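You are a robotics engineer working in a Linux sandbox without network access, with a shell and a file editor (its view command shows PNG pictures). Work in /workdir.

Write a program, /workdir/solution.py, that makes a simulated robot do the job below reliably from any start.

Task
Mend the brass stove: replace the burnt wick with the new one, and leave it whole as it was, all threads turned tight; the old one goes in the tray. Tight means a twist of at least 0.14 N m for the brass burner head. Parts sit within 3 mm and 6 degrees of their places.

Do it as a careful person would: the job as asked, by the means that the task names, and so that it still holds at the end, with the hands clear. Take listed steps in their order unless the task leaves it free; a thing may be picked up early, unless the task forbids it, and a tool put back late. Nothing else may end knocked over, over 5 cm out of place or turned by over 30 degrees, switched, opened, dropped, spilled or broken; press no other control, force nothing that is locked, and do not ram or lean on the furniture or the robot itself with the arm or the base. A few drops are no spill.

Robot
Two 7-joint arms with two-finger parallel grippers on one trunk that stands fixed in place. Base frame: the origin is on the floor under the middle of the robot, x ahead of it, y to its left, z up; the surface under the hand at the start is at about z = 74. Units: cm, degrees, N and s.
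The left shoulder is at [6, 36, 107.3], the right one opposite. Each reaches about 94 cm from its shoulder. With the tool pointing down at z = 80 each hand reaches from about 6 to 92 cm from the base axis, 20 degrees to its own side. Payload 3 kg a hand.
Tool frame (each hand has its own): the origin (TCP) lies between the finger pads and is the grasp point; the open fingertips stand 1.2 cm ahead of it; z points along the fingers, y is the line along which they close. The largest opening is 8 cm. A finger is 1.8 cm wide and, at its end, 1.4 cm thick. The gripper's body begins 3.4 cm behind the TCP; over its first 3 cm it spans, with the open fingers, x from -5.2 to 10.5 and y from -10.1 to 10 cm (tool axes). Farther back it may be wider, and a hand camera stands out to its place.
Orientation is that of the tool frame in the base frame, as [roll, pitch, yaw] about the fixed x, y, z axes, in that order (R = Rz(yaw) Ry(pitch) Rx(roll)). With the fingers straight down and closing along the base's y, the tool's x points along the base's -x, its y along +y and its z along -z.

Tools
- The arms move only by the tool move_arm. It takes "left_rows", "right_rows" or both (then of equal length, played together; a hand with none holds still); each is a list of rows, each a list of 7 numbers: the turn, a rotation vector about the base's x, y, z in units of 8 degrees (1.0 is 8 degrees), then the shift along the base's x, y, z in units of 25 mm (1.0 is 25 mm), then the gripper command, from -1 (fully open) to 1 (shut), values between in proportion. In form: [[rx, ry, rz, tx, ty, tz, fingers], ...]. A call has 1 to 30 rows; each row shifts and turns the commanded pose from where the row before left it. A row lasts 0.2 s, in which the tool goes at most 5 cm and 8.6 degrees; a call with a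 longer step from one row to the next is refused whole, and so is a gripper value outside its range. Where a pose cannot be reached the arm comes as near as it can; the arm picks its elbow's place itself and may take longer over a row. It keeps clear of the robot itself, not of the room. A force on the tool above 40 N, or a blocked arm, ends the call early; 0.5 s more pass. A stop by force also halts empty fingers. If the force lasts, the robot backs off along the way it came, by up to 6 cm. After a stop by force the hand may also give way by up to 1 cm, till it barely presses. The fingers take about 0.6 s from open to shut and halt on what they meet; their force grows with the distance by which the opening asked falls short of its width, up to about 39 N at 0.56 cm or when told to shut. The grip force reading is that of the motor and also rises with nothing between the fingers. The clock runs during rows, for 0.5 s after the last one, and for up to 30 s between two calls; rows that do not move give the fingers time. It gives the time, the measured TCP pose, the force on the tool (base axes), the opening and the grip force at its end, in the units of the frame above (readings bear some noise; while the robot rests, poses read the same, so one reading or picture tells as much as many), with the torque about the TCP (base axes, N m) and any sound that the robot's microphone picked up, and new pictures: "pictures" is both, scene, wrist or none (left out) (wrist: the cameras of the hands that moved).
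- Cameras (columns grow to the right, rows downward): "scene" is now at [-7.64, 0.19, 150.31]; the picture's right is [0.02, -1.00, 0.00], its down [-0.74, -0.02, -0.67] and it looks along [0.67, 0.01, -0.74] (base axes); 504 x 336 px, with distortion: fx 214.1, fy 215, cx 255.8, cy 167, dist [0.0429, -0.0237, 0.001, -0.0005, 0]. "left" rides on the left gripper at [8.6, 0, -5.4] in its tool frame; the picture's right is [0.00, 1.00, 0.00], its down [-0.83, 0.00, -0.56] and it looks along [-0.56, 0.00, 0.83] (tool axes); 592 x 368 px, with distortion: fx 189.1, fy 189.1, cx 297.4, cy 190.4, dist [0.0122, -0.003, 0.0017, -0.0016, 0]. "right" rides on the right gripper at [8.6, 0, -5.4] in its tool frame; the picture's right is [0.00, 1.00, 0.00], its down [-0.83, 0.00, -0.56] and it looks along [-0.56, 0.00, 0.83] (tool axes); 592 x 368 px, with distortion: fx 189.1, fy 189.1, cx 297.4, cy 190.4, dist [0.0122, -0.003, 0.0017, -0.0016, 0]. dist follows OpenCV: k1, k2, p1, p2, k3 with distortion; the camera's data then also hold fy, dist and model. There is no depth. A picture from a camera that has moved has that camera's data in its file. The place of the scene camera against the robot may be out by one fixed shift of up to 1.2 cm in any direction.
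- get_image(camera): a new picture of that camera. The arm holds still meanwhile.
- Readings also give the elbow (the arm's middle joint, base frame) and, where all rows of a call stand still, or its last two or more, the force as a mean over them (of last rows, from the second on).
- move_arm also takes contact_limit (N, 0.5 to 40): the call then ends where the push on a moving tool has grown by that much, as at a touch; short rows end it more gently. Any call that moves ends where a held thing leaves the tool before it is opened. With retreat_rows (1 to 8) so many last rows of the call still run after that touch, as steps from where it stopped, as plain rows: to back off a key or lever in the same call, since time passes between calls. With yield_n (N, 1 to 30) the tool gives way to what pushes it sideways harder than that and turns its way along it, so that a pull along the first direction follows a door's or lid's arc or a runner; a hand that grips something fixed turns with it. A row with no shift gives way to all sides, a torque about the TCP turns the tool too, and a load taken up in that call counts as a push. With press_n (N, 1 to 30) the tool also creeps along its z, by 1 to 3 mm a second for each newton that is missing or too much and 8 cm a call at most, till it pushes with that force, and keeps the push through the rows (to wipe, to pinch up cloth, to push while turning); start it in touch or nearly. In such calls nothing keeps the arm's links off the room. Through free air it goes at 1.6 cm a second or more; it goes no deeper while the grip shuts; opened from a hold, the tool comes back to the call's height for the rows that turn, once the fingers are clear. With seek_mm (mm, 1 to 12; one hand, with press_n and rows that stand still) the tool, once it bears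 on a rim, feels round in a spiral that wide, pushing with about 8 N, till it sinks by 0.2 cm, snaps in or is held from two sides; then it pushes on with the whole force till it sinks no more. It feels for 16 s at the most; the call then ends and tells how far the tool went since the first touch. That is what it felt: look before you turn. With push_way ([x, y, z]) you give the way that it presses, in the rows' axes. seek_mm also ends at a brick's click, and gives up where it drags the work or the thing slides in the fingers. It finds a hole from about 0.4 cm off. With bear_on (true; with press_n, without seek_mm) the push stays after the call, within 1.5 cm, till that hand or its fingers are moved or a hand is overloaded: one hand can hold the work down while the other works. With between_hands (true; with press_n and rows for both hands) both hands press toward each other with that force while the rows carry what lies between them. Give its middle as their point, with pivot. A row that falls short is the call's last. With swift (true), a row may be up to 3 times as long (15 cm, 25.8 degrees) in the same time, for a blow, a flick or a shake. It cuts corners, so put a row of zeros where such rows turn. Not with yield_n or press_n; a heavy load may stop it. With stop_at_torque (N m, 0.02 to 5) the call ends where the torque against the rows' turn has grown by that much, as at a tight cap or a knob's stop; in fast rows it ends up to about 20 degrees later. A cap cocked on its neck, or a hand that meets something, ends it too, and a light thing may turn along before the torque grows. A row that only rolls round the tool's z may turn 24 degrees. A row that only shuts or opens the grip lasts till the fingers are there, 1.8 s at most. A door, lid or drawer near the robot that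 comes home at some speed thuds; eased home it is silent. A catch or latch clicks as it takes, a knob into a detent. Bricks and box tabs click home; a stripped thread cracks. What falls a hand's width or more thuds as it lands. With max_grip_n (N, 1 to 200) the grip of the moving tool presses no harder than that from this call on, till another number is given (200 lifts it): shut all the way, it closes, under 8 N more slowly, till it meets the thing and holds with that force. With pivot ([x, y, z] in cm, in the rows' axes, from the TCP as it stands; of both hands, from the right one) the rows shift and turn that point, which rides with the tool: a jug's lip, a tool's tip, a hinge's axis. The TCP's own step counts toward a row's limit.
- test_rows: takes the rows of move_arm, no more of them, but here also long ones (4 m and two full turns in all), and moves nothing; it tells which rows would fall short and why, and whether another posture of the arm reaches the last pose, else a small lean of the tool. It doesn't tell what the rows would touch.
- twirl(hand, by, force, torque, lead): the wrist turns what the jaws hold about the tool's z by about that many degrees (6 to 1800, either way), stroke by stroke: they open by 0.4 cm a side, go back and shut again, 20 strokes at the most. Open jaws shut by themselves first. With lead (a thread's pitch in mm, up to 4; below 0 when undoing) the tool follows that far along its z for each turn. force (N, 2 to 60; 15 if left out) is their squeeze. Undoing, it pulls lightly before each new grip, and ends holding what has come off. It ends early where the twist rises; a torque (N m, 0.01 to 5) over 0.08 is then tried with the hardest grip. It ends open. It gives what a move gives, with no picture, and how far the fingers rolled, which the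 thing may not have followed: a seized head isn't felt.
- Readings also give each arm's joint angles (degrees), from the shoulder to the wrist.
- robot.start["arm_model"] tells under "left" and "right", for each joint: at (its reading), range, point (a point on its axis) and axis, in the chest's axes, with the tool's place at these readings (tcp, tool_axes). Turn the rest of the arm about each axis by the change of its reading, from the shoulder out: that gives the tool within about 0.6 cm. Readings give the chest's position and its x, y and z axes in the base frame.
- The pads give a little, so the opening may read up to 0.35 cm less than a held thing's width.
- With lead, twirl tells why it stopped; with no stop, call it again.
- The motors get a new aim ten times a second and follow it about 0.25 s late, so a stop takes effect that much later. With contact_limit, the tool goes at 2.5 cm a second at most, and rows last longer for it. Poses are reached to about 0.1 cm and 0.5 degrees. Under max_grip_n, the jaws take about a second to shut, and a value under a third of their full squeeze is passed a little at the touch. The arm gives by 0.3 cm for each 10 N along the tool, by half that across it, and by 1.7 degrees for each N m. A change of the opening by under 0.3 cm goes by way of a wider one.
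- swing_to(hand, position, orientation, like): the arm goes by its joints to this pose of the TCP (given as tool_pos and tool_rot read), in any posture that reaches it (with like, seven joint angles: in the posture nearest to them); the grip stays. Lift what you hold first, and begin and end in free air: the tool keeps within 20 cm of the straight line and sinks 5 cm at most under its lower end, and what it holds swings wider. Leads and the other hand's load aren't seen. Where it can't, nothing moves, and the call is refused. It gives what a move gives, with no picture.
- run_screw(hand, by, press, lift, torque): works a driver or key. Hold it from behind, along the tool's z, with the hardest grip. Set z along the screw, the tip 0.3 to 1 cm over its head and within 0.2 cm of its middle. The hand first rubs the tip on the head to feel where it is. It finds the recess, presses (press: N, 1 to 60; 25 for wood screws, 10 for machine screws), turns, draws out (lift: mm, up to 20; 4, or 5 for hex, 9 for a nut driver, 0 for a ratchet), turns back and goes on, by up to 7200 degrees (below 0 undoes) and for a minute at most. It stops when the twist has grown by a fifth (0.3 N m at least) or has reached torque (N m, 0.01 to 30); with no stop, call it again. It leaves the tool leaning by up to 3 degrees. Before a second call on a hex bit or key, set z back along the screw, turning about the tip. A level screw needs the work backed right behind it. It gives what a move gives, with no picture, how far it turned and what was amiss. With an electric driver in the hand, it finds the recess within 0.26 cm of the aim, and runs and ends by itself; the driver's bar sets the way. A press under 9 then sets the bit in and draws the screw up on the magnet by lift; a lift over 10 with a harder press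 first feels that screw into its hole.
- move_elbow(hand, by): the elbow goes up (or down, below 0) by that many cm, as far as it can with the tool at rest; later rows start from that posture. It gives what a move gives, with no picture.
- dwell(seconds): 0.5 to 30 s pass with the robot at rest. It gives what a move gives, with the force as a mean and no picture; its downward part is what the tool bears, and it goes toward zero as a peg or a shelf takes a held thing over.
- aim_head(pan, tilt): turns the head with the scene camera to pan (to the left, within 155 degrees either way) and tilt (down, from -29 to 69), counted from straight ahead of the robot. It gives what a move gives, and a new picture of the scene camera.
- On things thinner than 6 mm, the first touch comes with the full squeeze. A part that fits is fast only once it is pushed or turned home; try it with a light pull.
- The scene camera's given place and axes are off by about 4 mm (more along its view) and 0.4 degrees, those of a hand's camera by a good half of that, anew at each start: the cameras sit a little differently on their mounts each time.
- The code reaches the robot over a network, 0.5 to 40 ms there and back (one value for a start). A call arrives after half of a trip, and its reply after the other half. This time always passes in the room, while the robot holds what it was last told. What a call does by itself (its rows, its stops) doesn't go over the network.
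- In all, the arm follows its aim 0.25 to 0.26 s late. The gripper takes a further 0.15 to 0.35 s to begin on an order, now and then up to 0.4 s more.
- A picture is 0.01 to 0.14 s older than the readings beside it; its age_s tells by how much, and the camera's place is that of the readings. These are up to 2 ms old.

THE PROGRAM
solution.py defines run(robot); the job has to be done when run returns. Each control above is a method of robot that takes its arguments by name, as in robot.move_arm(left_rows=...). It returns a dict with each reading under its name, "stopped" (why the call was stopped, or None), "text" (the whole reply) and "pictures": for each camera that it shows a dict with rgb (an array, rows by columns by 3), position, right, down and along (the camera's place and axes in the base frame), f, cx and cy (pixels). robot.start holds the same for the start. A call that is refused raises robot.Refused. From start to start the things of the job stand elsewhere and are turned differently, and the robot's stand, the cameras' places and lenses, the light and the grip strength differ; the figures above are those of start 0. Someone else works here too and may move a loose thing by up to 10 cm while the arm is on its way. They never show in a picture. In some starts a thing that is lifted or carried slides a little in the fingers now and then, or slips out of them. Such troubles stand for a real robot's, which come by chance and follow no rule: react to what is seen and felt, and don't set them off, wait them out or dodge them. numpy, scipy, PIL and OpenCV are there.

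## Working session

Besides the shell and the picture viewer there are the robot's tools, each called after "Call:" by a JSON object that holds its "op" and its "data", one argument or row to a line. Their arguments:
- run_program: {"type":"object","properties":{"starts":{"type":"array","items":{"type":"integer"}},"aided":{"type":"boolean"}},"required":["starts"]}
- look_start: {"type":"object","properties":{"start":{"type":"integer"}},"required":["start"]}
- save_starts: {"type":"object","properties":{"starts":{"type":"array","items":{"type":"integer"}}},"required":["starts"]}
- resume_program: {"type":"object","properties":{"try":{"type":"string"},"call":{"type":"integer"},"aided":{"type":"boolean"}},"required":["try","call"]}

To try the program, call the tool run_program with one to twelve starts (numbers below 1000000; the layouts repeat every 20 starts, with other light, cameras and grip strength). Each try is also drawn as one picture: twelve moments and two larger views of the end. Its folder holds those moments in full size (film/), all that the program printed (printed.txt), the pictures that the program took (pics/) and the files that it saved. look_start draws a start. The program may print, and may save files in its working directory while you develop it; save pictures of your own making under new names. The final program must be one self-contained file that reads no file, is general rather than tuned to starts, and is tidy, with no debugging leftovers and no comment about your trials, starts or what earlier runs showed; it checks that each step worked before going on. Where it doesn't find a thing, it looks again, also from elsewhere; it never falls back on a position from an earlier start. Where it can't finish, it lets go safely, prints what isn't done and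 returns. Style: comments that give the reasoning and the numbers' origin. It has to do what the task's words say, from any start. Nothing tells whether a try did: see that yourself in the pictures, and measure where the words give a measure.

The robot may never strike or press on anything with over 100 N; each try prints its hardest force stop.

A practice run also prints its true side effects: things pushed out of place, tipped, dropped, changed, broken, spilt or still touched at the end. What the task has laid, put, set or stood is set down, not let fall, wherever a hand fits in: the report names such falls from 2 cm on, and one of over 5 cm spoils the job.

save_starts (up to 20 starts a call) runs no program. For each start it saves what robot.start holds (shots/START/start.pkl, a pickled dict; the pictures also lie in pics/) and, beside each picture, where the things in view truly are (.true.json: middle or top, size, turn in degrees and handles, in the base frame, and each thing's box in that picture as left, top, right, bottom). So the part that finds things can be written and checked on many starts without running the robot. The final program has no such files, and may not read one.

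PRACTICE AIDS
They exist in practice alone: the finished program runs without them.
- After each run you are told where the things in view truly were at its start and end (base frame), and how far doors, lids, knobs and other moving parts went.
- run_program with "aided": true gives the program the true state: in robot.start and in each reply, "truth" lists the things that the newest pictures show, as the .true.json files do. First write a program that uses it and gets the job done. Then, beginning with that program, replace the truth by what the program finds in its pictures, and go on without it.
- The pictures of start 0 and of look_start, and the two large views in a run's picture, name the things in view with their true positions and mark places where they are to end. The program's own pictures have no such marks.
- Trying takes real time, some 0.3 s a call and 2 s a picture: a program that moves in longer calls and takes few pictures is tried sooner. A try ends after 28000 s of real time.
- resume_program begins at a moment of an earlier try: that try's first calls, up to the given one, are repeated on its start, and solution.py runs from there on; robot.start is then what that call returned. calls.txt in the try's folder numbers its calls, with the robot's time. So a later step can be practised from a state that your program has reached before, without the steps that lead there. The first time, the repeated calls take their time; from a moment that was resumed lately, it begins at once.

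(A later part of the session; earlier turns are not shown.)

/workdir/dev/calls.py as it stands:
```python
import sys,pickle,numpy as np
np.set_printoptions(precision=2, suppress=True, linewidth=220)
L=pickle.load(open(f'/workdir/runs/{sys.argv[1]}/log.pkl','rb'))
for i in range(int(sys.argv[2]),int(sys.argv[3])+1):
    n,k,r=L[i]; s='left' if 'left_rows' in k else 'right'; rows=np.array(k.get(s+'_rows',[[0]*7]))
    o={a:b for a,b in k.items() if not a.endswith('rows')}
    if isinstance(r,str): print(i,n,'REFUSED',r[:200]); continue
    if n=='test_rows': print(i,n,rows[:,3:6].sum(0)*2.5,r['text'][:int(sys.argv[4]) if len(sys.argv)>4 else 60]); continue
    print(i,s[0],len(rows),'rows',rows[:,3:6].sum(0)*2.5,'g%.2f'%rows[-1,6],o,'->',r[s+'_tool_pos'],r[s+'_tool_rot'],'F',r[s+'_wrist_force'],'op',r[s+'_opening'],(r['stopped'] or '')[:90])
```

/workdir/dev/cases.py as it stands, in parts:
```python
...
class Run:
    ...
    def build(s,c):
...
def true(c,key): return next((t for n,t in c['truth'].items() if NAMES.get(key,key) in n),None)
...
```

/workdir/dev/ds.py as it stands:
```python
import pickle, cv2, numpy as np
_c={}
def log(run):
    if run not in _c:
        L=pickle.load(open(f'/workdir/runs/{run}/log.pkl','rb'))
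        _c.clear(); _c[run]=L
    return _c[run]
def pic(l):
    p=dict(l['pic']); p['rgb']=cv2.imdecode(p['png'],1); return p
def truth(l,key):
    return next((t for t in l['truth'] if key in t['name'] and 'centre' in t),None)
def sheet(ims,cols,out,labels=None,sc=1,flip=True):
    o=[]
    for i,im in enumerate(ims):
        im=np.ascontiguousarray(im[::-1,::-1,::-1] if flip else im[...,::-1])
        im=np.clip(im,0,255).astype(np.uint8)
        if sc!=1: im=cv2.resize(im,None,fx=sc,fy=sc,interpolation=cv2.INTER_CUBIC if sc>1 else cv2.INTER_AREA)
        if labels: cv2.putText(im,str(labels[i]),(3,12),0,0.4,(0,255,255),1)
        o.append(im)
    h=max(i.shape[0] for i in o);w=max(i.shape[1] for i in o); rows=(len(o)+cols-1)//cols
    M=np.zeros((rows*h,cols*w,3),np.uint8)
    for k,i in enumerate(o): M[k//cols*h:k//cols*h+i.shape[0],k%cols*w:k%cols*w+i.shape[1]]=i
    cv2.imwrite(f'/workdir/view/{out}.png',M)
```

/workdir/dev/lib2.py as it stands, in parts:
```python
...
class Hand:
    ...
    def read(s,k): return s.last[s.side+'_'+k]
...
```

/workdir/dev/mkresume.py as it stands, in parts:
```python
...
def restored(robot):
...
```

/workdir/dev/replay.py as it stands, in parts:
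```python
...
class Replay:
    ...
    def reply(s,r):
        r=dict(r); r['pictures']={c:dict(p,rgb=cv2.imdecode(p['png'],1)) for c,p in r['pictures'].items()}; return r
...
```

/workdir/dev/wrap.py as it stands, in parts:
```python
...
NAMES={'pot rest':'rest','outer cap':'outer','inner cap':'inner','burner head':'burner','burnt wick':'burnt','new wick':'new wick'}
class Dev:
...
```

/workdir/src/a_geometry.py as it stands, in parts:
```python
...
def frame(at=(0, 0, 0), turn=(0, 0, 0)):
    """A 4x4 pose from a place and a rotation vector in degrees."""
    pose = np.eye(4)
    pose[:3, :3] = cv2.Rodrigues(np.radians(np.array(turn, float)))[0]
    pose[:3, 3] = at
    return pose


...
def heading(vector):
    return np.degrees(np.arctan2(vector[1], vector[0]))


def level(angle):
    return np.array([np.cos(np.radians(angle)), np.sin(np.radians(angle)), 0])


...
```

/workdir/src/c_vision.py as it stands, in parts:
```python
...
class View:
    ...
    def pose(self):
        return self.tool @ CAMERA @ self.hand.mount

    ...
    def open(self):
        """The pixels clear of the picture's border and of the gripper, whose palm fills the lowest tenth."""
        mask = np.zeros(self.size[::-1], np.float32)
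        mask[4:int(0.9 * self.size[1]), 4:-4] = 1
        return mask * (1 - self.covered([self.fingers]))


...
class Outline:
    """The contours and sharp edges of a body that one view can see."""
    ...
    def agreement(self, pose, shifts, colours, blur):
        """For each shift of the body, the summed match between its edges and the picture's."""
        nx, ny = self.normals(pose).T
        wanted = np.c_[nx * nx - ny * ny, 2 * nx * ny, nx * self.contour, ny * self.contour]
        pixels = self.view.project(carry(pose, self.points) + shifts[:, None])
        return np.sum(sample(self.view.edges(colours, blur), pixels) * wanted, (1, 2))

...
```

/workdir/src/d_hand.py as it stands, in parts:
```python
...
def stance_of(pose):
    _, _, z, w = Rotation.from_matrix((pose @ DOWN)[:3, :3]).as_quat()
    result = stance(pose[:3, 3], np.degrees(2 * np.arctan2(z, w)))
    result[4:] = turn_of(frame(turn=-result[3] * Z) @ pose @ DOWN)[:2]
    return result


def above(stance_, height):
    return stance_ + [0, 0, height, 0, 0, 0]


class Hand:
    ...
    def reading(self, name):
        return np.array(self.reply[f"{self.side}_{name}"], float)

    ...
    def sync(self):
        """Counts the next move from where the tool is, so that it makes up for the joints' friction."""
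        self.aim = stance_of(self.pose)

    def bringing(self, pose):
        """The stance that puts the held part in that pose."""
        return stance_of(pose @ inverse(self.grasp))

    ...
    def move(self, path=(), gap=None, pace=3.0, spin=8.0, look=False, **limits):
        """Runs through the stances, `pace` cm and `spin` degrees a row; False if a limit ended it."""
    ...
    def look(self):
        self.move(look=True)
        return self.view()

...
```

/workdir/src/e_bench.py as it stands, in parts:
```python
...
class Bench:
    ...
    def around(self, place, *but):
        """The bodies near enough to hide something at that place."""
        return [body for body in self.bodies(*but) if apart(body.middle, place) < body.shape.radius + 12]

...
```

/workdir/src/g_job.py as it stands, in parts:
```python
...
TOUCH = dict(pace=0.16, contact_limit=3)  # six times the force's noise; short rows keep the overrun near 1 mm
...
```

View /workdir/view/out.png

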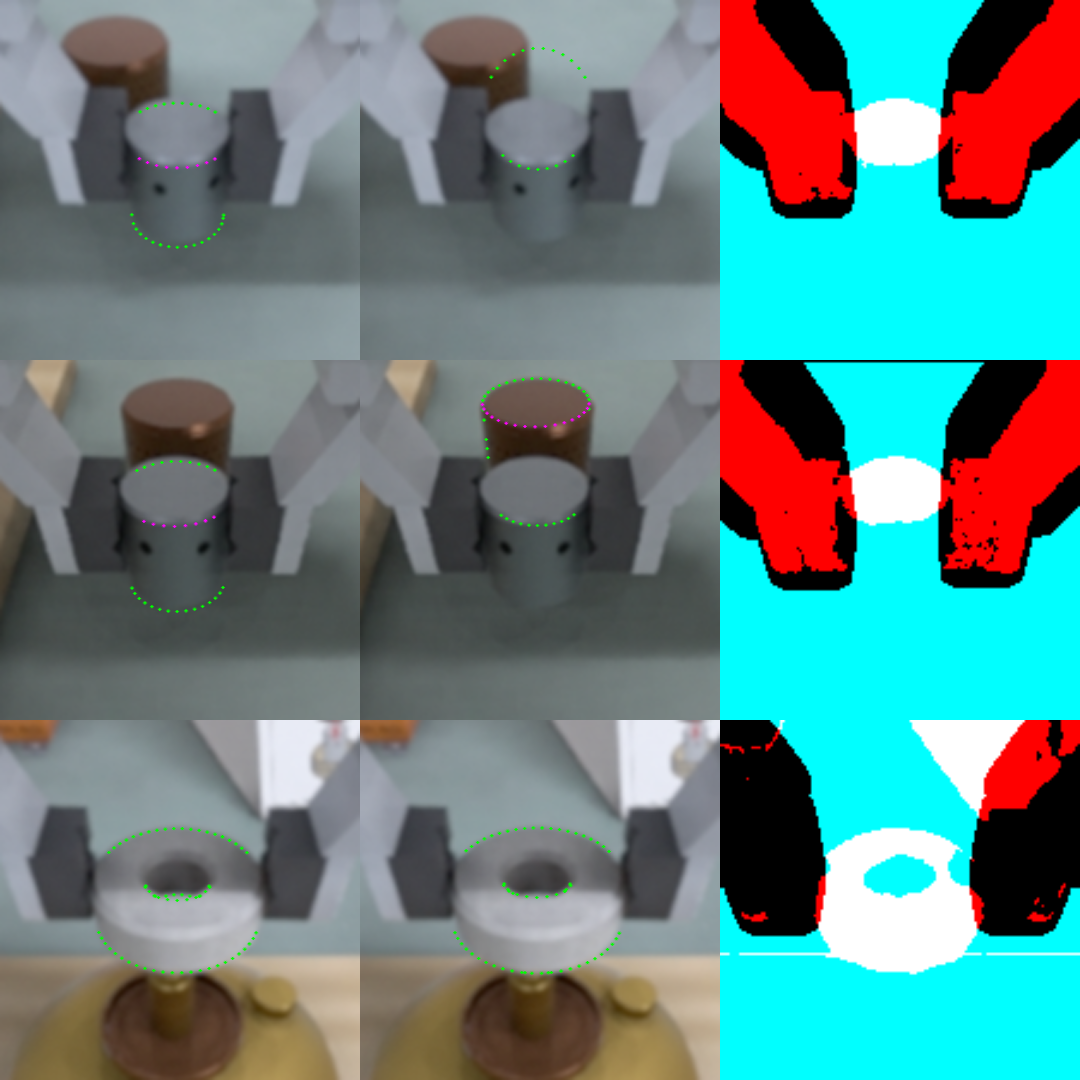

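```bash
cd /workdir && cat dev/env2.py; cat > /tmp/u1.py <<'E'
exec(open('/workdir/dev/cases.py').read())
import glob,os
for run in sorted(os.path.basename(p) for p in glob.glob('/workdir/runs/01[23]*')):
    if not os.path.exists(f'/workdir/runs/{run}/cases.pkl'): continue
    R=Run(run); last=None
    for c in R.cases:
        if c['name']!='sight_load': continue
        job,a=R.build(c); p=job.hand.load; v=a[0]; t=true(c,p.name)
        if t is None: continue
        others=job.bench.around(p.middle,p)
        e=p.middle-t['centre']
        # start from the true place for the height so that the profile is comparable
        o=Outline(v,p,others); sh=np.arange(-1.0,2.6,0.1)[:,None]*-Z
        m=o.agreement(p.pose,sh,p.colours,1.0)/max(20,len(o.points))
        k=m.argmax(); m2=m.copy(); m2[max(0,k-3):k+4]=-9
        print(run[2:],c['n'],p.name.ljust(11),'prior err',e,'best slide %.1f (%.2f) second %.1f (%.2f) at0 %.2f'%(-sh[k,2],m[k],-sh[m2.argmax(),2],m2.max(),m[10]))
E
OMP_NUM_THREADS=1 python /tmp/u1.py
```

```text
import sys,time,glob; sys.path.insert(0,'/workdir/dev')
from ds import *
for f in sorted(glob.glob('/workdir/src/*.py')): exec(compile(open(f).read(),f,'exec'))
np.set_printoptions(precision=2, suppress=True, linewidth=200)
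def six(T): return np.r_[T[:3,3],turn_of(T)]
class FakeHand:
    def __init__(s,mount=np.eye(4)): s.mount=mount; s.mat_tint=None
    def view(s,l):
        s.pose=frame(l['pos']); s.pose[:3,:3]=l['rot']; s.opening=float(l['opening']); return View(pic(l),s)
def draw(view,bodies,box=None,sc=4,others=()):
    P=[]
    for b in bodies:
        o=Outline(view,b,[x for x in list(bodies)+list(others) if x is not b]); P.append((o.pixels(b.pose),o.contour))
    al=np.concatenate([p for p,_ in P])
    if box is None:
        if not len(al): return np.zeros((10,10,3))
        lo=np.maximum(al.min(0)-8,0).astype(int); hi=np.minimum(al.max(0)+8,view.size).astype(int); box=(*lo,*hi)
    x0,y0,x1,y1=box
    if sc>20: sc=sc/max(x1-x0,y1-y0)
    im=cv2.resize(np.uint8(255*(view.rgb[y0:y1,x0:x1]/255)**0.7),None,fx=sc,fy=sc,interpolation=cv2.INTER_CUBIC)
    for p,c in P:
        for q,k in zip(p,c): cv2.circle(im,tuple(np.int32(((q-[x0,y0]+0.5)*sc-0.5)*16)),16,(0,255,0) if k else (255,0,255),-1,cv2.LINE_AA,4)
    return im
def true_stove(l):
    t=truth(l,'tank'); a=t['yaw']+90
    return frame(np.r_[(np.array(t['centre'])+0.83*level(a))[:2],75.2],(0,0,a))
3_start0 40 pot rest    prior err [-0.01  0.    0.03] best slide -0.0 (0.71) second 0.4 (0.38) at0 0.71
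3_start0 52 outer cap   prior err [ 0.04 -0.05  0.01] best slide -0.0 (1.05) second -0.4 (0.28) at0 1.05
3_start0 65 inner cap   prior err [ 0.02 -0.02 -0.08] best slide -0.0 (0.49) second 1.3 (0.06) at0 0.49
3_start0 130 burner head prior err [-0.07 -0.01  0.12] best slide 0.1 (0.75) second 0.7 (0.28) at0 0.69
3_start0 145 burnt wick  prior err [ 0.03 -0.05 -0.08] best slide -0.1 (0.93) second -0.9 (0.39) at0 0.90
3_start0 157 new wick    prior err [ 0.02 -0.02 -0.14] best slide -0.2 (1.06) second -0.6 (0.74) at0 0.68
3_start0 169 new wick    prior err [ 0.01 -0.01 -0.03] best slide -0.0 (1.06) second -0.9 (0.26) at0 1.06
3_start0 175 new wick    prior err [ 0.09  0.03 -0.06] best slide -0.0 (1.08) second -0.9 (0.23) at0 1.08
3_start0 181 new wick    prior err [-0.01  0.01 -0.03] best slide -0.0 (1.10) second -0.9 (0.26) at0 1.10
3_start0 187 new wick    prior err [ 0.03 -0.02 -0.04] best slide -0.0 (1.09) second -0.9 (0.26) at0 1.09
3_start0 206 burner head prior err [-0.12  0.04  0.07] best slide 0.1 (0.74) second 0.7 (0.31) at0 0.68
3_start0 273 inner cap   prior err [-0.05  0.01 -0.04] best slide -0.0 (0.66) second 2.2 (0.26) at0 0.66
3_start0 290 outer cap   prior err [ 0.03 -0.03 -0.02] best slide -0.0 (1.11) second -0.5 (0.40) at0 1.11
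3_start0 308 pot rest    prior err [-0.02 -0.04 -0.11] best slide -0.0 (0.74) second 0.4 (0.38) at0 0.74
3_start1 40 pot rest    prior err [ 0.01  0.03 -0.03] best slide -0.0 (0.71) second 0.4 (0.35) at0 0.71
3_start1 52 outer cap   prior err [-0.01  0.05 -0.05] best slide -0.0 (1.07) second -0.4 (0.24) at0 1.07
3_start1 65 inner cap   prior err [-0.    0.02 -0.09] best slide -0.0 (0.53) second 2.1 (0.08) at0 0.53
3_start1 130 burner head prior err [-0.04 -0.03  0.04] best slide 0.1 (0.75) second 0.7 (0.34) at0 0.60
3_start1 145 burnt wick  prior err [ 0.06 -0.05 -0.06] best slide -0.0 (0.96) second -0.8 (0.21) at0 0.96
3_start1 157 new wick    prior err [ 0.1  -0.05 -0.17] best slide -0.1 (0.92) second -0.8 (0.38) at0 0.83
3_start1 170 new wick    prior err [-0.01  0.04 -0.09] best slide -0.0 (1.01) second -0.9 (0.30) at0 1.01
3_start1 176 new wick    prior err [ 0.04 -0.04 -0.03] best slide -0.0 (1.04) second -0.9 (0.25) at0 1.04
3_start1 182 new wick    prior err [ 0.01  0.02 -0.06] best slide -0.0 (1.05) second -0.9 (0.28) at0 1.05
3_start1 190 new wick    prior err [ 0.06 -0.01  0.02] best slide -0.0 (1.03) second -0.9 (0.29) at0 1.03
3_start1 209 burner head prior err [-0.04 -0.02 -0.02] best slide -0.0 (0.71) second 0.6 (0.26) at0 0.71
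3_start1 274 inner cap   prior err [ 0.06  0.02 -0.05] best slide -0.0 (0.70) second 2.1 (0.29) at0 0.70
3_start1 279 inner cap   prior err [ 0.02  0.06 -0.11] best slide -0.0 (0.71) second 2.1 (0.30) at0 0.71
3_start1 284 inner cap   prior err [ 0.08 -0.04 -0.12] best slide -0.0 (0.75) second 2.2 (0.31) at0 0.75
3_start1 289 inner cap   prior err [ 0.02  0.06 -0.11] best slide -0.0 (0.72) second 2.3 (0.23) at0 0.72
3_start1 294 inner cap   prior err [ 0.02  0.01 -0.08] best slide -0.0 (0.73) second 2.2 (0.23) at0 0.73
3_start1 300 inner cap   prior err [ 0.12  0.   -0.1 ] best slide -0.0 (0.75) second 2.2 (0.29) at0 0.75
3_start1 305 inner cap   prior err [ 0.1  -0.05 -0.15] best slide -0.0 (0.75) second 2.1 (0.31) at0 0.75
3_start1 310 inner cap   prior err [ 0.03 -0.   -0.15] best slide -0.0 (0.74) second 2.2 (0.27) at0 0.74
3_start1 315 inner cap   prior err [ 0.07  0.01 -0.1 ] best slide -0.0 (0.75) second 2.2 (0.25) at0 0.75
3_start1 322 inner cap   prior err [ 0.06 -0.02 -0.1 ] best slide -0.0 (0.51) second 2.3 (0.19) at0 0.51
3_start1 343 inner cap   prior err [-0.02 -0.01 -0.08] best slide -0.0 (0.62) second 2.1 (0.29) at0 0.62
3_start1 348 inner cap   prior err [ 0.14 -0.   -0.07] best slide -0.0 (0.71) second 2.2 (0.33) at0 0.71
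3_start1 365 outer cap   prior err [ 0.07 -0.01 -0.07] best slide -0.0 (1.14) second -0.6 (0.35) at0 1.14
3_start1 383 pot rest    prior err [-0.04  0.01 -0.03] best slide -0.0 (0.70) second 0.4 (0.43) at0 0.70
3_start2 42 pot rest    prior err [-0.03 -0.01 -0.06] best slide -0.1 (0.73) second -0.5 (0.40) at0 0.72
3_start2 54 outer cap   prior err [-0.01 -0.05 -0.1 ] best slide -0.1 (0.95) second -0.5 (0.34) at0 0.84
3_start2 67 inner cap   prior err [-0.09 -0.02 -0.01] best slide -0.1 (0.51) second 2.0 (0.06) at0 0.39
3_start2 71 inner cap   prior err [ 1.23 -0.06 -0.43] best slide 2.5 (0.16) second 2.1 (0.10) at0 0.05
3_start2 136 burner head prior err [-0.08  0.03  0.05] best slide -0.0 (0.69) second 0.6 (0.39) at0 0.69
3_start2 190 burnt wick  prior err [ 0.08 -0.05 -0.06] best slide -0.0 (0.94) second -0.4 (0.33) at0 0.94
3_start2 203 new wick    prior err [ 0.08 -0.02 -0.09] best slide -0.0 (1.13) second -0.9 (0.36) at0 1.13
3_start2 209 new wick    prior err [-0.23  0.01  0.21] best slide -0.0 (1.14) second -0.9 (0.28) at0 1.14
3_start2 214 new wick    prior err [-0.25  0.04  0.11] best slide -0.0 (1.16) second -0.9 (0.24) at0 1.16
3_start2 221 new wick    prior err [-0.22 -0.02  0.12] best slide -0.0 (1.20) second -0.8 (0.21) at0 1.20
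3_start2 227 new wick    prior err [-0.2   0.05  0.14] best slide -0.0 (1.19) second -0.9 (0.24) at0 1.19
3_start2 233 new wick    prior err [-0.21  0.03  0.16] best slide -0.0 (1.21) second -0.9 (0.27) at0 1.21
3_start2 238 new wick    prior err [-0.15 -0.03  0.16] best slide -0.0 (1.19) second -0.9 (0.28) at0 1.19
3_start2 245 new wick    prior err [-0.19 -0.04  0.14] best slide -0.0 (1.19) second -0.8 (0.23) at0 1.19
3_start2 251 new wick    prior err [-0.21 -0.03  0.17] best slide -0.0 (1.21) second -0.9 (0.24) at0 1.21
3_start2 289 new wick    prior err [ 0.07 -0.   -0.1 ] best slide -0.1 (1.08) second -0.9 (0.33) at0 1.07
3_start2 295 new wick    prior err [-0.09 -0.05  0.11] best slide -0.0 (1.19) second -0.9 (0.28) at0 1.19
3_start2 301 new wick    prior err [-0.15  0.03  0.08] best slide -0.0 (1.16) second -0.9 (0.28) at0 1.16
3_start2 309 new wick    prior err [-0.12  0.04  0.14] best slide -0.0 (1.19) second -0.9 (0.28) at0 1.19
3_start2 315 new wick    prior err [-0.15  0.02  0.1 ] best slide -0.0 (1.20) second -0.9 (0.24) at0 1.20
3_start2 321 new wick    prior err [-0.16  0.    0.12] best slide -0.0 (1.19) second -0.9 (0.26) at0 1.19
3_start2 326 new wick    prior err [-0.06  0.04  0.15] best slide -0.0 (1.20) second -0.9 (0.28) at0 1.20
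3_start2 334 new wick    prior err [-0.15 -0.04  0.08] best slide -0.0 (1.20) second -0.9 (0.26) at0 1.20
3_start2 340 new wick    prior err [-0.11 -0.01  0.09] best slide -0.0 (1.22) second -0.8 (0.27) at0 1.22
3_start2 347 new wick    prior err [-0.07  0.1   0.02] best slide -0.0 (1.17) second 1.7 (0.18) at0 1.17
3_start2 359 new wick    prior err [-0.    0.03 -0.06] best slide -0.0 (1.16) second -0.9 (0.37) at0 1.16
3_start2 378 burner head prior err [-0.1  -0.05 -0.07] best slide -0.0 (0.66) second 0.6 (0.34) at0 0.66
3_start2 442 inner cap   prior err [ 0.05 -0.01 -0.09] best slide -0.0 (0.71) second 2.0 (0.37) at0 0.71
3_start2 459 outer cap   prior err [0.06 0.02 0.02] best slide -0.0 (1.11) second -0.4 (0.39) at0 1.11
3_start2 477 pot rest    prior err [ 0.02  0.04 -0.08] best slide -0.0 (0.74) second -0.4 (0.38) at0 0.74
3_start3 40 pot rest    prior err [ 0.    0.   -0.07] best slide -0.0 (0.65) second 0.4 (0.37) at0 0.65
3_start3 52 outer cap   prior err [ 0.04 -0.05 -0.08] best slide -0.1 (1.04) second -0.5 (0.24) at0 0.91
3_start3 65 inner cap   prior err [-0.   -0.02 -0.12] best slide -0.1 (0.68) second 1.6 (0.11) at0 0.52
3_start3 136 burner head prior err [ 0.01 -0.    0.05] best slide -0.0 (0.74) second 0.7 (0.32) at0 0.74
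3_start3 193 burnt wick  prior err [ 0.03  0.01 -0.1 ] best slide -0.0 (0.78) second -0.9 (0.42) at0 0.78
3_start3 206 new wick    prior err [ 0.01  0.05 -0.13] best slide -0.1 (1.13) second -1.0 (0.32) at0 0.97
3_start3 212 new wick    prior err [-0.09  0.02  0.09] best slide -0.0 (1.23) second -0.9 (0.26) at0 1.23
3_start3 218 new wick    prior err [-0.09  0.05  0.12] best slide -0.0 (1.23) second -0.9 (0.26) at0 1.23
3_start3 237 burner head prior err [-0.12 -0.01  0.  ] best slide -0.0 (0.72) second 0.6 (0.27) at0 0.72
3_start3 306 inner cap   prior err [ 0.04  0.02 -0.1 ] best slide -0.0 (0.71) second 2.1 (0.28) at0 0.71
3_start3 311 inner cap   prior err [ 0.07  0.   -0.03] best slide -0.0 (0.70) second 2.2 (0.32) at0 0.70
3_start3 328 outer cap   prior err [ 0.05  0.03 -0.06] best slide -0.0 (1.01) second -0.4 (0.38) at0 1.01
3_start3 346 pot rest    prior err [ 0.01 -0.04  0.01] best slide -0.0 (0.72) second 0.4 (0.37) at0 0.72
3_start4 40 pot rest    prior err [ 0.03  0.02 -0.05] best slide -0.0 (0.69) second -0.4 (0.35) at0 0.69
3_start4 52 outer cap   prior err [ 0.05  0.04 -0.07] best slide -0.0 (0.99) second -1.0 (0.28) at0 0.99
3_start4 65 inner cap   prior err [ 0.03  0.01 -0.04] best slide -0.0 (0.46) second 1.4 (0.05) at0 0.46
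3_start4 130 burner head prior err [-0.05 -0.01  0.  ] best slide 0.1 (0.70) second -0.3 (0.32) at0 0.70
3_start4 145 burnt wick  prior err [ 0.02  0.02 -0.02] best slide -0.0 (0.91) second -0.9 (0.28) at0 0.91
3_start4 157 new wick    prior err [-0.01 -0.05  0.04] best slide -0.1 (0.97) second -0.9 (0.46) at0 0.91
3_start4 169 new wick    prior err [ 0.05  0.05 -0.06] best slide -0.0 (1.13) second -0.9 (0.26) at0 1.13
3_start4 175 new wick    prior err [ 0.1  -0.04 -0.08] best slide -0.0 (1.14) second -0.9 (0.27) at0 1.14
3_start4 194 burner head prior err [-0.1   0.02  0.  ] best slide 0.1 (0.72) second 0.7 (0.31) at0 0.70
3_start4 261 inner cap   prior err [ 0.03  0.01 -0.09] best slide -0.1 (0.57) second 2.2 (0.21) at0 0.55
3_start4 278 outer cap   prior err [ 0.02  0.01 -0.09] best slide -0.0 (1.14) second -0.4 (0.33) at0 1.14
3_start4 296 pot rest    prior err [-0.08 -0.04 -0.06] best slide -0.0 (0.74) second 0.4 (0.40) at0 0.74
```

```bash
cd /workdir && grep -E "insert|sight_stove|sight_load" runs/013_start0/trace.txt | sed -n '8,40p' | cut -c1-190; python dev/calls.py 013_start0 155 176; cat > dev/x1.py <<'E'


def run(robot):
    global DEV
    DEV=Dev(robot); DEV.loud=False
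    job=restored(DEV); b=job.bench; h=job.hand; part=h.load
    t=DEV.true('tank'); print('axis',b.axis,'true',np.array(t['centre'])+0.83*level(t['yaw']+90), 'part',part.name,(h.pose@h.grasp@np.r_[part.shape.middle,1])[:3],DEV.true(NAMES[part.name])['centre'])
    goal=h.bringing(b.tank.pose@frame(turn=-heading(b.tank.pose[:3,0])*Z))
    def hover(off):
        g=goal+[*off,0,0,0,0]
        h.sync(); h.move([above(h.aim,goal[2]+part.entry+0.7-h.aim[2])],pace=1)
        for _ in range(2):
            h.sync(); h.move([above(g,part.entry+0.4)],pace=0.5)
        return g
    def rep(tag,g):
        print(tag,'now',stance_of(h.pose)-goal,'F',h.reading('wrist_force'),'t',DEV.time,(h.reply['stopped'] or '')[:150])
    for off in [(x,0) for x in np.arange(-0.24,0.25,0.08)]+[(0,y) for y in (-0.24,-0.16,-0.08,0.08,0.16,0.24)]:
        g=hover(off); s=(stance_of(h.pose)-goal)[:2]
        h.move([above(g,-0.4)],**TOUCH); rep('plain %s start %s'%(np.array(off),s),g)
    for off in [(0.25,0),(-0.25,0),(0,0.25),(0.2,-0.3)]:
        g=hover(off); h.move([above(g,-0.4)],**TOUCH); rep('touch %s'%(np.array(off),),g)
        try: h.move([h.aim]*2,press_n=6,seek_mm=4)
        except Mishap as m: print('mishap',m)
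        rep('   seek',g); print('     ',[l for l in h.reply['text'].split('\n') if 'right_' not in l and 'left_' not in l and 'chest' not in l and 'head' not in l])
    hover((0,0)); h.look(); print('end part',(h.pose@h.grasp@np.r_[part.shape.middle,1])[:3],DEV.true(NAMES[part.name]),DEV.true('tank'))
E
python dev/mkresume.py 013_start2 203 x1.py && python -c "import solution"
```

```text
#71 t160 sight_stove [ 60.51 -12.01  75.19] yaw -0.1 ERR [-0.02 -0.01] -0.1 [1.26] 2.3s
#79 t174 sight_stove [ 60.57 -11.94  75.19] yaw 0.7 ERR [-0.06  0.05] -0.3 [1.19] 1.5s
#88 t198 sight_stove [ 60.64 -11.9   75.19] yaw 0.7 ERR [-0.09  0.09] -0.3 [1.16] 1.2s
#97 t223 sight_stove [ 60.71 -11.81  75.19] yaw 1.8 ERR [-0.02  0.06] -0.2 [1.23] 1.4s
#106 t247 sight_stove [ 60.88 -11.66  75.19] yaw 3.4 ERR [-0.05  0.09] 0.4 [1.19] 2.0s
#115 t272 sight_stove [ 60.91 -11.62  75.19] yaw 3.6 ERR [-0.02  0.03] -0.4 [1.19] 1.4s
#124 t296 sight_stove [ 61.02 -11.6   75.19] yaw 4.0 ERR [-0.01  0.04] -0.0 [1.23] 1.6s
#130 t309 sight_load burner head in hand [-0.27 -0.    0.14] [-0.  -0.1  0. ] ERR [ 0.09 -0.17 -0.07] tilt 0.6/0 [1.55, 1.3] 0.5s
#139 t322 sight_stove [ 60.99 -11.62  75.19] yaw 3.7 ERR [-0.03  0.02] -0.3 [1.19] 0.2s
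#145 t332 sight_load burnt wick in hand [-0.02  0.01 -0.01] [ 0.    0.16 -0.  ] ERR [ 0.07 -0.02 -0.07] tilt 0.3/0 [1.72, 1.72] 0.5s
#157 t354 sight_load new wick in hand [ 0.51  0.   -0.91] [ -0.   -34.75   0.  ] ERR [-0.08  0.08 -0.23] tilt 0.3/2 [1.97, 1.92] 0.5s
#169 t376 sight_load new wick in hand [-0.01  0.01 -0.06] [-0.    0.28 -0.  ] ERR [ 0.01  0.   -0.02] tilt 0.3/0 [1.83, 1.74] 0.6s
#169 t376 sight_stove [ 61.01 -11.66  75.19] yaw 3.6 ERR [-0.02 -0.02] -0.4 [1.09] 0.4s
#174 t382 insert new wick False miss [-0.03 -0.09  2.15  0.3   0.1   0.08] F[-0.2  1.  -0.9] [] 0.0s
#175 t383 sight_load new wick in hand [ 0.    0.01 -0.07] [0.   0.28 0.  ] ERR [ 0.08  0.03 -0.05] tilt 0.1/0 [1.85, 1.77] 0.4s
#175 t383 sight_stove [ 60.99 -11.64  75.19] yaw 3.6 ERR [-0.04  0.  ] -0.4 [1.08] 0.3s
#180 t389 insert new wick False miss [ 0.02  0.03  2.19 -0.   -0.1   0.08] F[-0.4 -1.5  0.1] [] 0.0s
#181 t390 sight_load new wick in hand [ 0.01  0.01 -0.08] [0.   0.31 0.  ] ERR [-0.02  0.01 -0.02] tilt 0.1/0 [1.86, 1.78] 0.5s
#181 t390 sight_stove [ 60.99 -11.62  75.19] yaw 3.6 ERR [-0.04  0.02] -0.4 [1.09] 0.2s
#186 t395 insert new wick False miss [ 0.04  0.02  2.25  0.07 -0.1   0.11] F[ 0.1 -0.5 -0.2] [] 0.0s
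#187 t396 sight_load new wick in hand [ 0.02  0.01 -0.09] [0.   0.33 0.  ] ERR [ 0.02 -0.02 -0.03] tilt 0.2/0 [1.86, 1.79] 0.5s
#187 t396 sight_stove [ 60.93 -11.65  75.19] yaw 3.6 ERR [-0.1  -0.01] -0.4 [1.1] 0.4s
#194 t406 insert new wick True miss [-0.02 -0.01  0.03 -0.02 -0.1   0.03] F[ 1.   0.  -0.1] [] 0.1s
#198 t412 sight_stove [ 60.96 -11.59  75.19] yaw 3.9 ERR [-0.07  0.05] -0.1 [1.21] 0.8s
#206 t430 sight_load burner head in hand [ 0.07  0.   -0.05] [0.   0.23 0.  ] ERR [-0.08  0.04  0.05] tilt 0.3/0 [1.45, 1.37] 0.7s
#206 t430 sight_stove [ 60.86 -11.61  75.19] yaw 3.8 ERR [-0.17  0.04] -0.2 [1.24] 0.4s
#210 t434 insert burner head True miss [ 0.06 -0.02  0.42  0.19  0.2   0.23] F[ 0.7 -1.1 -0.6] [] 0.0s
#215 t451 sight_stove [ 60.87 -11.56  75.19] yaw 3.4 ERR [-0.16  0.08] -0.6 [1.29] 1.4s
#223 t474 sight_stove [ 60.85 -11.49  75.19] yaw 2.8 ERR [-0.18  0.07] -0.2 [1.27] 1.4s
#231 t498 sight_stove [ 60.82 -11.52  75.19] yaw 0.9 ERR [-0.21  0.07] -0.1 [1.27] 1.0s
#239 t520 sight_stove [ 60.81 -11.38  75.19] yaw -0.2 ERR [-0.22  0.02] -0.2 [1.28] 1.4s
#246 t532 sight_stove [ 60.85 -11.3   75.19] yaw 3.1 ERR [-0.08  0.15] 0.1 [1.2] 1.4s
#273 t566 sight_load inner cap in hand [-0.05  0.01  0.04] [-0.    0.11  0.  ] ERR [ 0.02  0.02 -0.05] tilt 0.1/0 [1.51, 1.45] 0.5s
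155 r 4 rows [0.  0.  2.4] g1.00 {'pictures': 'none'} -> [48.85, -31.19, 77.86] [180.0, -0.2, -117.0] F [0.4, 0.1, 1.0] op 3.66 
156 test_rows [ 3.58 -8.77 -2.26] every row is in reach
157 r 17 rows [ 3.58 -8.77  0.24] g1.00 {'pictures': 'wrist'} -> [52.49, -39.89, 78.14] [179.8, -35.0, -44.8] F [-0.5, -0.9, 0.0] op 3.66 
158 r 4 rows [ 0.08 -0.19 -1.5 ] g1.00 {'contact_limit': 3, 'pictures': 'none'} -> [52.62, -40.17, 76.66] [-179.8, -35.3, -45.1] F [-0.1, 0.2, 0.8] op 3.66 
159 r 7 rows [ 0.  0. -1.] g1.00 {'contact_limit': 3, 'pictures': 'none'} -> [52.59, -40.12, 75.7] [-179.8, -35.3, -45.1] F [1.0, 1.2, -0.3] op 3.66 
160 r 1 rows [0. 0. 0.] g-0.34 {'pictures': 'none'} -> [52.59, -40.12, 75.69] [-179.8, -35.3, -45.1] F [-0.3, 0.2, -1.0] op 5.35 
161 r 4 rows [0.  0.  4.5] g-0.34 {'pictures': 'wrist'} -> [52.52, -40.13, 80.2] [-179.7, -35.2, -45.1] F [0.5, 0.2, 0.5] op 5.35 
162 test_rows [-0.04  0.03 -4.5 ] every row is in reach
163 r 25 rows [-0.04  0.03  0.  ] g-0.36 {'pictures': 'wrist'} -> [52.63, -40.14, 80.22] [-179.9, -0.1, -179.8] F [-0.7, -0.1, 0.1] op 5.35 
164 r 3 rows [-0.05  0.03 -4.53] g-0.36 {'contact_limit': 5, 'pictures': 'none'} -> [52.62, -40.09, 75.69] [-179.9, 0.4, -179.8] F [-0.6, 0.7, 0.2] op 5.35 
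165 r 1 rows [0. 0. 0.] g1.00 {'max_grip_n': 15, 'pictures': 'none'} -> [52.58, -40.14, 75.64] [-179.9, 0.3, -179.8] F [0.3, 0.5, 0.0] op 3.74 
166 r 1 rows [0. 0. 0.] g1.00 {'pictures': 'none'} -> [52.58, -40.14, 75.64] [-179.9, 0.3, -179.8] F [0.1, -0.1, -0.9] op 3.74 
167 r 4 rows [0.  0.  2.4] g1.00 {'pictures': 'none'} -> [52.56, -40.12, 78.07] [-179.9, 0.3, -179.8] F [0.9, 0.6, 0.3] op 3.74 
168 test_rows [ 8.41 28.49  5.55] every row is in reach
169 r 15 rows [ 8.41 28.49  9.75] g1.00 {'pictures': 'wrist'} -> [60.9, -11.61, 87.82] [179.9, 0.6, -179.8] F [0.6, 0.3, 0.4] op 3.74 
170 test_rows [ 0.01 -0.05 -4.21] every row is in reach
171 r 2 rows [ 0.1  -0.06 -0.49] g1.00 {'pictures': 'none'} -> [61.0, -11.72, 87.31] [179.9, 0.1, 179.7] F [0.6, 0.5, 0.4] op 3.74 
172 r 1 rows [-0.    0.05 -0.33] g1.00 {'pictures': 'none'} -> [60.99, -11.59, 86.99] [-179.6, 0.7, 179.7] F [-0.1, 0.8, -0.5] op 3.74 
173 r 5 rows [ 0.01 -0.08 -0.76] g1.00 {'contact_limit': 3, 'pictures': 'none'} -> [61.04, -11.68, 86.27] [179.9, 0.1, -179.8] F [0.5, -0.1, -0.7] op 3.74 
174 r 6 rows [-0.04  0.01 -0.84] g1.00 {'contact_limit': 3, 'pictures': 'none'} -> [60.97, -11.76, 85.78] [179.9, 0.2, -179.8] F [-0.2, 1.0, -0.9] op 3.74 stopped in row 6 (right hand): the force on the tool changed by as much as was asked; the 
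175 r 4 rows [0.03 0.09 2.05] g1.00 {'pictures': 'wrist'} -> [60.98, -11.68, 87.88] [179.9, 0.2, 179.7] F [-0.1, 0.2, 0.4] op 3.74 
176 test_rows [-0.01  0.02 -4.21] every row is in reach
```

Call:
{"op": "resume_program", "data": {
  "try": "013_start2",
  "call": 203,
  "aided": true
}}

```text
start 2: the program ran to its end; ended at 508 s after 76 calls; force stops 0; side effects: ps wick is still touched; picture: runs/014_start2/film.png
truly, at the start (base frame, cm): new wick middle [62.3, -18.6, 75.8], turned -56.0 degrees; drilled outer cap middle [65.5, -2.0, 87.9], turned -90.0 degrees; three legged pot rest middle [65.6, -2.0, 84.6], turned -90.0 degrees; brass burner head middle [65.5, -2.0, 86.2], turned -90.0 degrees; burnt wick middle [65.5, -2.0, 82.6], turned -90.0 degrees; scrap tray top [64.7, 21.0, 74.4], turned -100.0 degrees; tray middle [64.7, 21.0, 75.3], turned -100.0 degrees; brass stove tank middle [64.7, -2.0, 80.1], turned -90.0 degrees; brass stove project board middle [64.5, -4.0, 75.0], turned -90.0 degrees; red lead middle [83.4, 21.0, 74.3]; grey lead middle [83.4, 35.0, 74.2]
truly, at the end (base frame, cm): new wick middle [66.2, -1.7, 86.2], turned -57.0 degrees; small inner cap middle [67.0, -34.0, 75.1], turned -77.0 degrees; drilled outer cap middle [68.0, -25.8, 75.4], turned -90.0 degrees; three legged pot rest middle [65.6, -53.8, 81.0], turned -90.0 degrees; brass burner head middle [75.4, -31.7, 75.8], turned 162.0 degrees; burnt wick middle [64.5, 20.7, 75.0], turned -93.0 degrees; scrap tray top [64.7, 21.0, 74.4], turned -100.0 degrees; brass stove tank middle [64.5, -1.7, 80.1], turned -80.0 degrees; brass stove project board middle [64.5, -4.0, 75.0], turned -90.0 degrees; tray middle [64.7, 21.0, 75.3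], turned -100.0 degrees; red lead middle [83.4, 21.0, 74.3]; red plug middle [95.2, 18.0, 74.6], turned -90.0 degrees; red plug middle [95.2, 24.0, 74.6], turned -90.0 degrees; grey lead middle [83.4, 35.0, 74.2]
 the measured one']
touch [-0.25  0.  ] now [-0.17  0.04  2.95 -0.1  -0.1   0.11] F [0.8 0.  0. ] t 463.6 stopped in row 4 (right hand): the force on the tool changed by as much as was asked; the commanded pose now lies on the row's line, as far along as t
mishap stopped in row 2 (right hand): it sank and bears again, or is held from two sides; the commanded pose is now the measured one
   seek now [-0.12  0.02  2.13 -0.1  -0.1   0.11] F [-0.1  0.8  2. ] t 466.6 stopped in row 2 (right hand): it sank and bears again, or is held from two sides; the commanded pose is now the measured one
      ['time: 466.6', "right joints allow a turn about the tool's z of: [110.0, -270.0]", 'the right tool went since the first touch: [0.0, 0.02, -0.68]', 'stopped in row 2 (right hand): it sank and bears again, or is held from two sides; the commanded pose is now the measured one']
touch [0.   0.25] now [-0.02  0.23  2.26 -0.1  -0.1   0.11] F [-0.5 -0.7  0.1] t 471.5 stopped in row 10 (right hand): the force on the tool changed by as much as was asked; the commanded pose now lies on the row's line, as far along as 
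   seek now [ 0.07  0.14  2.11  0.41  0.2  -0.39] F [1.2 2.7 6.5] t 488.6 
      ['time: 488.6', "right joints allow a turn about the tool's z of: [110.0, -270.0]", 'the right tool went since the first touch: [0.04, -0.1, -0.13]']
touch [ 0.2 -0.3] now [ 0.34 -0.28  2.53  0.    0.1   0.21] F [-0.7 -0.1 -1.2] t 493.3 stopped in row 8 (right hand): the force on the tool changed by as much as was asked; the commanded pose now lies on the row's line, as far along as t
mishap stopped in row 2 (right hand): it sank and bears again, or is held from two sides; the commanded pose is now the measured one
   seek now [ 0.88  0.21  1.53 -0.3   0.2   0.21] F [1.7 0.4 1. ] t 504.5 stopped in row 2 (right hand): it sank and bears again, or is held from two sides; the commanded pose is now the measured one
      ['time: 504.5', "right joints allow a turn about the tool's z of: [110.0, -270.0]", 'the right tool went since the first touch: [0.48, 0.48, -0.94]', 'stopped in row 2 (right hand): it sank and bears again, or is held from two sides; the commanded pose is now the measured one']
end part [65.9  -1.69 86.05] {'name': 'new wick', 'centre': [66.2, -1.7, 86.2], 'size': [3.8, 3.8, 1.2], 'yaw': -57.0, 'tilt': 50, 'foot_top_z': [83.8, 88.7]} {'name': 'brass stove tank', 'centre': [64.5, -1.7, 80.1], 'size': [12.8, 16.1, 9.9], 'yaw': -80.0, 'tilt': 0, 'foot_top_z': [75.2, 85.1]}
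```

```bash
cd /workdir && cut -c1-150 runs/014_start2/printed.txt | grep -v "^      \["
```

```text
axis [65.85 -1.77 75.17] true [65.72 -1.7  80.1 ] part new wick [65.44 -1.85 86.73] [65.7, -1.8, 86.7]
plain [-0.24  0.  ] start [-0.22  0.01] now [-0.35  0.08  2.3   0.    0.1   0.11] F [ 1.4  0.  -0.2] t 407.0 stopped in row 10 (right hand): the force
plain [-0.16  0.  ] start [-0.11  0.04] now [-0.08  0.03  2.93  0.    0.1   0.11] F [ 0.5 -1.   0.2] t 410.9 stopped in row 4 (right hand): the force 
plain [-0.08  0.  ] start [-0.17 -0.06] now [-0.15 -0.06  2.44  0.    0.1   0.01] F [-0.4  0.1 -0.1] t 415.1 stopped in row 7 (right hand): the force 
plain [0. 0.] start [-0.05 -0.02] now [ 0.05 -0.02  3.1   0.    0.1   0.01] F [-0.4 -0.2  0. ] t 418.8 stopped in row 3 (right hand): the force on the
plain [0.08 0.  ] start [0.07 0.  ] now [0.02 0.02 3.04 0.   0.1  0.01] F [ 1.  -0.1  0.4] t 422.6 stopped in row 5 (right hand): the force on the too
plain [0.16 0.  ] start [0.17 0.02] now [0.23 0.05 3.15 0.   0.1  0.01] F [-0.2  0.4  0.7] t 426.1 stopped in row 4 (right hand): the force on the too
plain [0.24 0.  ] start [ 0.23 -0.08] now [ 0.27 -0.04  3.17 -0.01 -0.4  -0.09] F [-0.2 -0.5  0.3] t 429.4 stopped in row 3 (right hand): the force on
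plain [ 0.   -0.24] start [-0.11 -0.26] now [-0.09 -0.27  3.03  0.    0.1   0.01] F [-0.2  0.2  0.4] t 432.9 stopped in row 3 (right hand): the force 
plain [ 0.   -0.16] start [-0.04 -0.14] now [-0.07 -0.24  3.05 -0.01 -0.4  -0.09] F [-0.3 -0.6  0.1] t 436.6 stopped in row 4 (right hand): the force 
plain [ 0.   -0.08] start [ 0.01 -0.07] now [ 0.   -0.05  3.04  0.    0.1   0.01] F [ 0.1 -0.3  0.2] t 440.4 stopped in row 5 (right hand): the force 
plain [0.   0.08] start [-0.01  0.1 ] now [-0.09  0.11  2.9  -0.01 -0.4  -0.09] F [-0.6 -0.6  0.1] t 444.1 stopped in row 5 (right hand): the force on
plain [0.   0.16] start [0.   0.09] now [0.02 0.1  3.01 0.   0.1  0.01] F [-0.9  0.1  0.6] t 447.8 stopped in row 5 (right hand): the force on the too
plain [0.   0.24] start [-0.01  0.21] now [ 0.11  0.25  3.09 -0.01 -0.4  -0.09] F [ 0.4  0.1 -0.7] t 451.4 stopped in row 4 (right hand): the force on
touch [0.25 0.  ] now [ 0.25 -0.05  3.12  0.    0.2   0.01] F [ 0.   0.3 -0.8] t 454.9 stopped in row 3 (right hand): the force on the tool changed by
mishap stopped in row 2 (right hand): it sank and bears again, or is held from two sides; the commanded pose is now the measured one
   seek now [ 0.3   0.13  2.19 -0.   -0.2   0.81] F [-1.3 -0.2  1.1] t 459.5 stopped in row 2 (right hand): it sank and bears again, or is held from t
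touch [-0.25  0.  ] now [-0.17  0.04  2.95 -0.1  -0.1   0.11] F [0.8 0.  0. ] t 463.6 stopped in row 4 (right hand): the force on the tool changed by 
mishap stopped in row 2 (right hand): it sank and bears again, or is held from two sides; the commanded pose is now the measured one
   seek now [-0.12  0.02  2.13 -0.1  -0.1   0.11] F [-0.1  0.8  2. ] t 466.6 stopped in row 2 (right hand): it sank and bears again, or is held from t
touch [0.   0.25] now [-0.02  0.23  2.26 -0.1  -0.1   0.11] F [-0.5 -0.7  0.1] t 471.5 stopped in row 10 (right hand): the force on the tool changed b
   seek now [ 0.07  0.14  2.11  0.41  0.2  -0.39] F [1.2 2.7 6.5] t 488.6 
touch [ 0.2 -0.3] now [ 0.34 -0.28  2.53  0.    0.1   0.21] F [-0.7 -0.1 -1.2] t 493.3 stopped in row 8 (right hand): the force on the tool changed by
mishap stopped in row 2 (right hand): it sank and bears again, or is held from two sides; the commanded pose is now the measured one
   seek now [ 0.88  0.21  1.53 -0.3   0.2   0.21] F [1.7 0.4 1. ] t 504.5 stopped in row 2 (right hand): it sank and bears again, or is held from two 
end part [65.9  -1.69 86.05] {'name': 'new wick', 'centre': [66.2, -1.7, 86.2], 'size': [3.8, 3.8, 1.2], 'yaw': -57.0, 'tilt': 50, 'foot_top_z': [83.8
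```

```bash
cd /workdir && cat > dev/x2.py <<'E'


def run(robot):
    global DEV
    DEV=Dev(robot); DEV.loud=False
    job=restored(DEV); b=job.bench; h=job.hand; part=h.load
    h.move([above(h.aim,6)]); ref=h.aim.copy()
    def rep(tag): print(tag,'cmd',(h.aim-ref)[:3],'err',stance_of(h.pose)-h.aim,h.reading('joint angles'))
    for i in range(8): h.move([above(h.aim,-0.4)],**TOUCH); rep('down')
    for i in range(2): h.move(); rep('still')
    for i in range(8): h.move([h.aim+[0.03,0,0,0,0,0]]); rep('x')
    for i in range(8): h.move([h.aim+[0,0.03,0,0,0,0]]); rep('y')
    for i in range(6): h.move([h.aim+[-0.03,-0.03,0,0,0,0]]); rep('-xy')
    for i in range(3):
        h.move([above(h.aim,2)],pace=1); rep('up')
        h.move([above(h.aim,-1)],pace=0.5); rep('dn')
        h.move([above(h.aim,-1)],**TOUCH); rep('dn slow')
E
python dev/mkresume.py 013_start2 203 x2.py && python -c "import solution"
```

```text
(no output)
```

Call:
{"op": "resume_program", "data": {
  "try": "013_start2",
  "call": 203
}}

```text
start 2: the program ran to its end; ended at 442 s after 42 calls; force stops 0; side effects: ps wick is still touched; picture: runs/015_start2/film.png
truly, at the start (base frame, cm): new wick middle [62.3, -18.6, 75.8], turned -56.0 degrees; drilled outer cap middle [65.5, -2.0, 87.9], turned -90.0 degrees; three legged pot rest middle [65.6, -2.0, 84.6], turned -90.0 degrees; brass burner head middle [65.5, -2.0, 86.2], turned -90.0 degrees; burnt wick middle [65.5, -2.0, 82.6], turned -90.0 degrees; scrap tray top [64.7, 21.0, 74.4], turned -100.0 degrees; tray middle [64.7, 21.0, 75.3], turned -100.0 degrees; brass stove tank middle [64.7, -2.0, 80.1], turned -90.0 degrees; brass stove project board middle [64.5, -4.0, 75.0], turned -90.0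 degrees; red lead middle [83.4, 21.0, 74.3]; grey lead middle [83.4, 35.0, 74.2]
truly, at the end (base frame, cm): new wick middle [65.8, -1.7, 89.8], turned -55.0 degrees; small inner cap middle [67.0, -34.0, 75.1], turned -77.0 degrees; drilled outer cap middle [68.0, -25.8, 75.4], turned -90.0 degrees; three legged pot rest middle [65.6, -53.8, 81.0], turned -90.0 degrees; brass burner head middle [75.4, -31.7, 75.8], turned 162.0 degrees; burnt wick middle [64.5, 20.7, 75.0], turned -93.0 degrees; scrap tray top [64.7, 21.0, 74.4], turned -100.0 degrees; brass stove tank middle [64.9, -1.8, 80.1], turned -83.0 degrees; brass stove project board middle [64.5, -4.0, 75.0], turned -90.0 degrees; tray middle [64.7, 21.0, 75.3], turned -100.0 degrees; red lead middle [83.4, 21.0, 74.3]; red plug middle [95.2, 18.0, 74.6], turned -90.0 degrees; red plug middle [95.2, 24.0, 74.6], turned -90.0 degrees; grey lead middle [83.4, 35.0, 74.2]
0.    0.1  -0.1 ] [20.4 35.8 11.1 92.5 -8.3 52.8 34.2]
y cmd [ 0.24  0.03 -3.2 ] err [ 0.11  0.07  0.21 -0.    0.1  -0.1 ] [20.4 35.9 11.1 92.2 -8.3 53.  34.1]
y cmd [ 0.24  0.06 -3.2 ] err [ 0.11  0.04  0.23 -0.    0.1  -0.1 ] [20.4 35.9 11.1 92.2 -8.3 53.  34.1]
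y cmd [ 0.24  0.09 -3.2 ] err [ 0.09  0.11  0.22 -0.    0.1  -0.1 ] [20.5 36.  11.1 92.1 -8.3 53.  34.2]
y cmd [ 0.24  0.12 -3.2 ] err [ 0.08  0.08  0.21 -0.    0.1  -0.1 ] [20.5 36.  11.1 92.1 -8.3 53.  34.2]
y cmd [ 0.24  0.15 -3.2 ] err [ 0.08  0.05  0.22 -0.    0.1  -0.1 ] [20.5 36.  11.1 92.1 -8.3 53.  34.2]
y cmd [ 0.24  0.18 -3.2 ] err [ 0.08  0.02  0.21 -0.    0.1  -0.1 ] [20.5 36.  11.1 92.1 -8.3 53.  34.2]
y cmd [ 0.24  0.21 -3.2 ] err [ 0.07  0.08  0.23 -0.    0.1  -0.1 ] [20.6 36.1 11.1 92.  -8.3 53.1 34.3]
y cmd [ 0.24  0.24 -3.2 ] err [ 0.07  0.05  0.22 -0.    0.1  -0.1 ] [20.6 36.1 11.1 92.  -8.3 53.1 34.3]
-xy cmd [ 0.21  0.21 -3.2 ] err [ 0.1   0.08  0.22 -0.    0.1  -0.1 ] [20.6 36.1 11.1 92.  -8.3 53.1 34.3]
-xy cmd [ 0.18  0.18 -3.2 ] err [ 0.08  0.02  0.23 -0.    0.1  -0.1 ] [20.5 35.8 11.1 92.4 -8.3 52.8 34.2]
-xy cmd [ 0.15  0.15 -3.2 ] err [ 0.1   0.08  0.31 -0.    0.1  -0.1 ] [20.5 35.8 11.1 92.3 -8.3 53.  34.3]
-xy cmd [ 0.12  0.12 -3.2 ] err [ 0.09  0.11  0.24 -0.    0.1  -0.1 ] [20.5 35.8 11.1 92.5 -8.3 52.8 34.3]
-xy cmd [ 0.09  0.09 -3.2 ] err [ 0.11  0.13  0.21 -0.    0.1  -0.1 ] [20.5 35.8 11.1 92.5 -8.3 52.8 34.3]
-xy cmd [ 0.06  0.06 -3.2 ] err [ 0.14  0.16  0.22 -0.    0.1  -0.1 ] [20.5 35.8 11.1 92.5 -8.3 52.8 34.3]
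up cmd [ 0.06  0.06 -1.2 ] err [ 0.13  0.15  0.24 -0.    0.1  -0.1 ] [20.4 34.1 11.4 92.  -7.9 54.9 34. ]
dn cmd [ 0.06  0.06 -2.2 ] err [ 0.13  0.16  0.27 -0.    0.1  -0.1 ] [20.5 34.9 11.2 92.3 -8.  53.9 34.1]
dn slow cmd [ 0.06  0.06 -3.2 ] err [ 0.05  0.03  0.2  -0.    0.1  -0.1 ] [20.5 35.6 11.1 92.8 -8.2 52.7 34.2]
up cmd [ 0.06  0.06 -1.2 ] err [ 0.05  0.14  0.23 -0.   -0.   -0.1 ] [20.5 34.1 11.3 92.2 -7.8 54.9 34. ]
dn cmd [ 0.06  0.06 -2.2 ] err [ 0.07  0.13  0.29 -0.    0.1  -0.1 ] [20.5 34.8 11.1 92.4 -8.  53.8 34.1]
dn slow cmd [ 0.06  0.06 -3.2 ] err [ 0.07  0.07  0.25 -0.    0.1  -0.  ] [20.6 35.6 11.  92.7 -8.1 52.8 34.2]
up cmd [ 0.06  0.06 -1.2 ] err [0.   0.05 0.21 0.   0.   0.  ] [20.5 33.9 11.2 92.5 -7.7 54.7 34. ]
dn cmd [ 0.06  0.06 -2.2 ] err [ 0.09  0.07  0.29 -0.    0.1  -0.1 ] [20.6 34.8 11.1 92.5 -7.9 53.8 34. ]
dn slow cmd [ 0.06  0.06 -3.2 ] err [-0.02  0.05  0.24 -0.    0.1  -0.1 ] [20.7 35.5 10.9 93.  -8.1 52.7 34.2]
```

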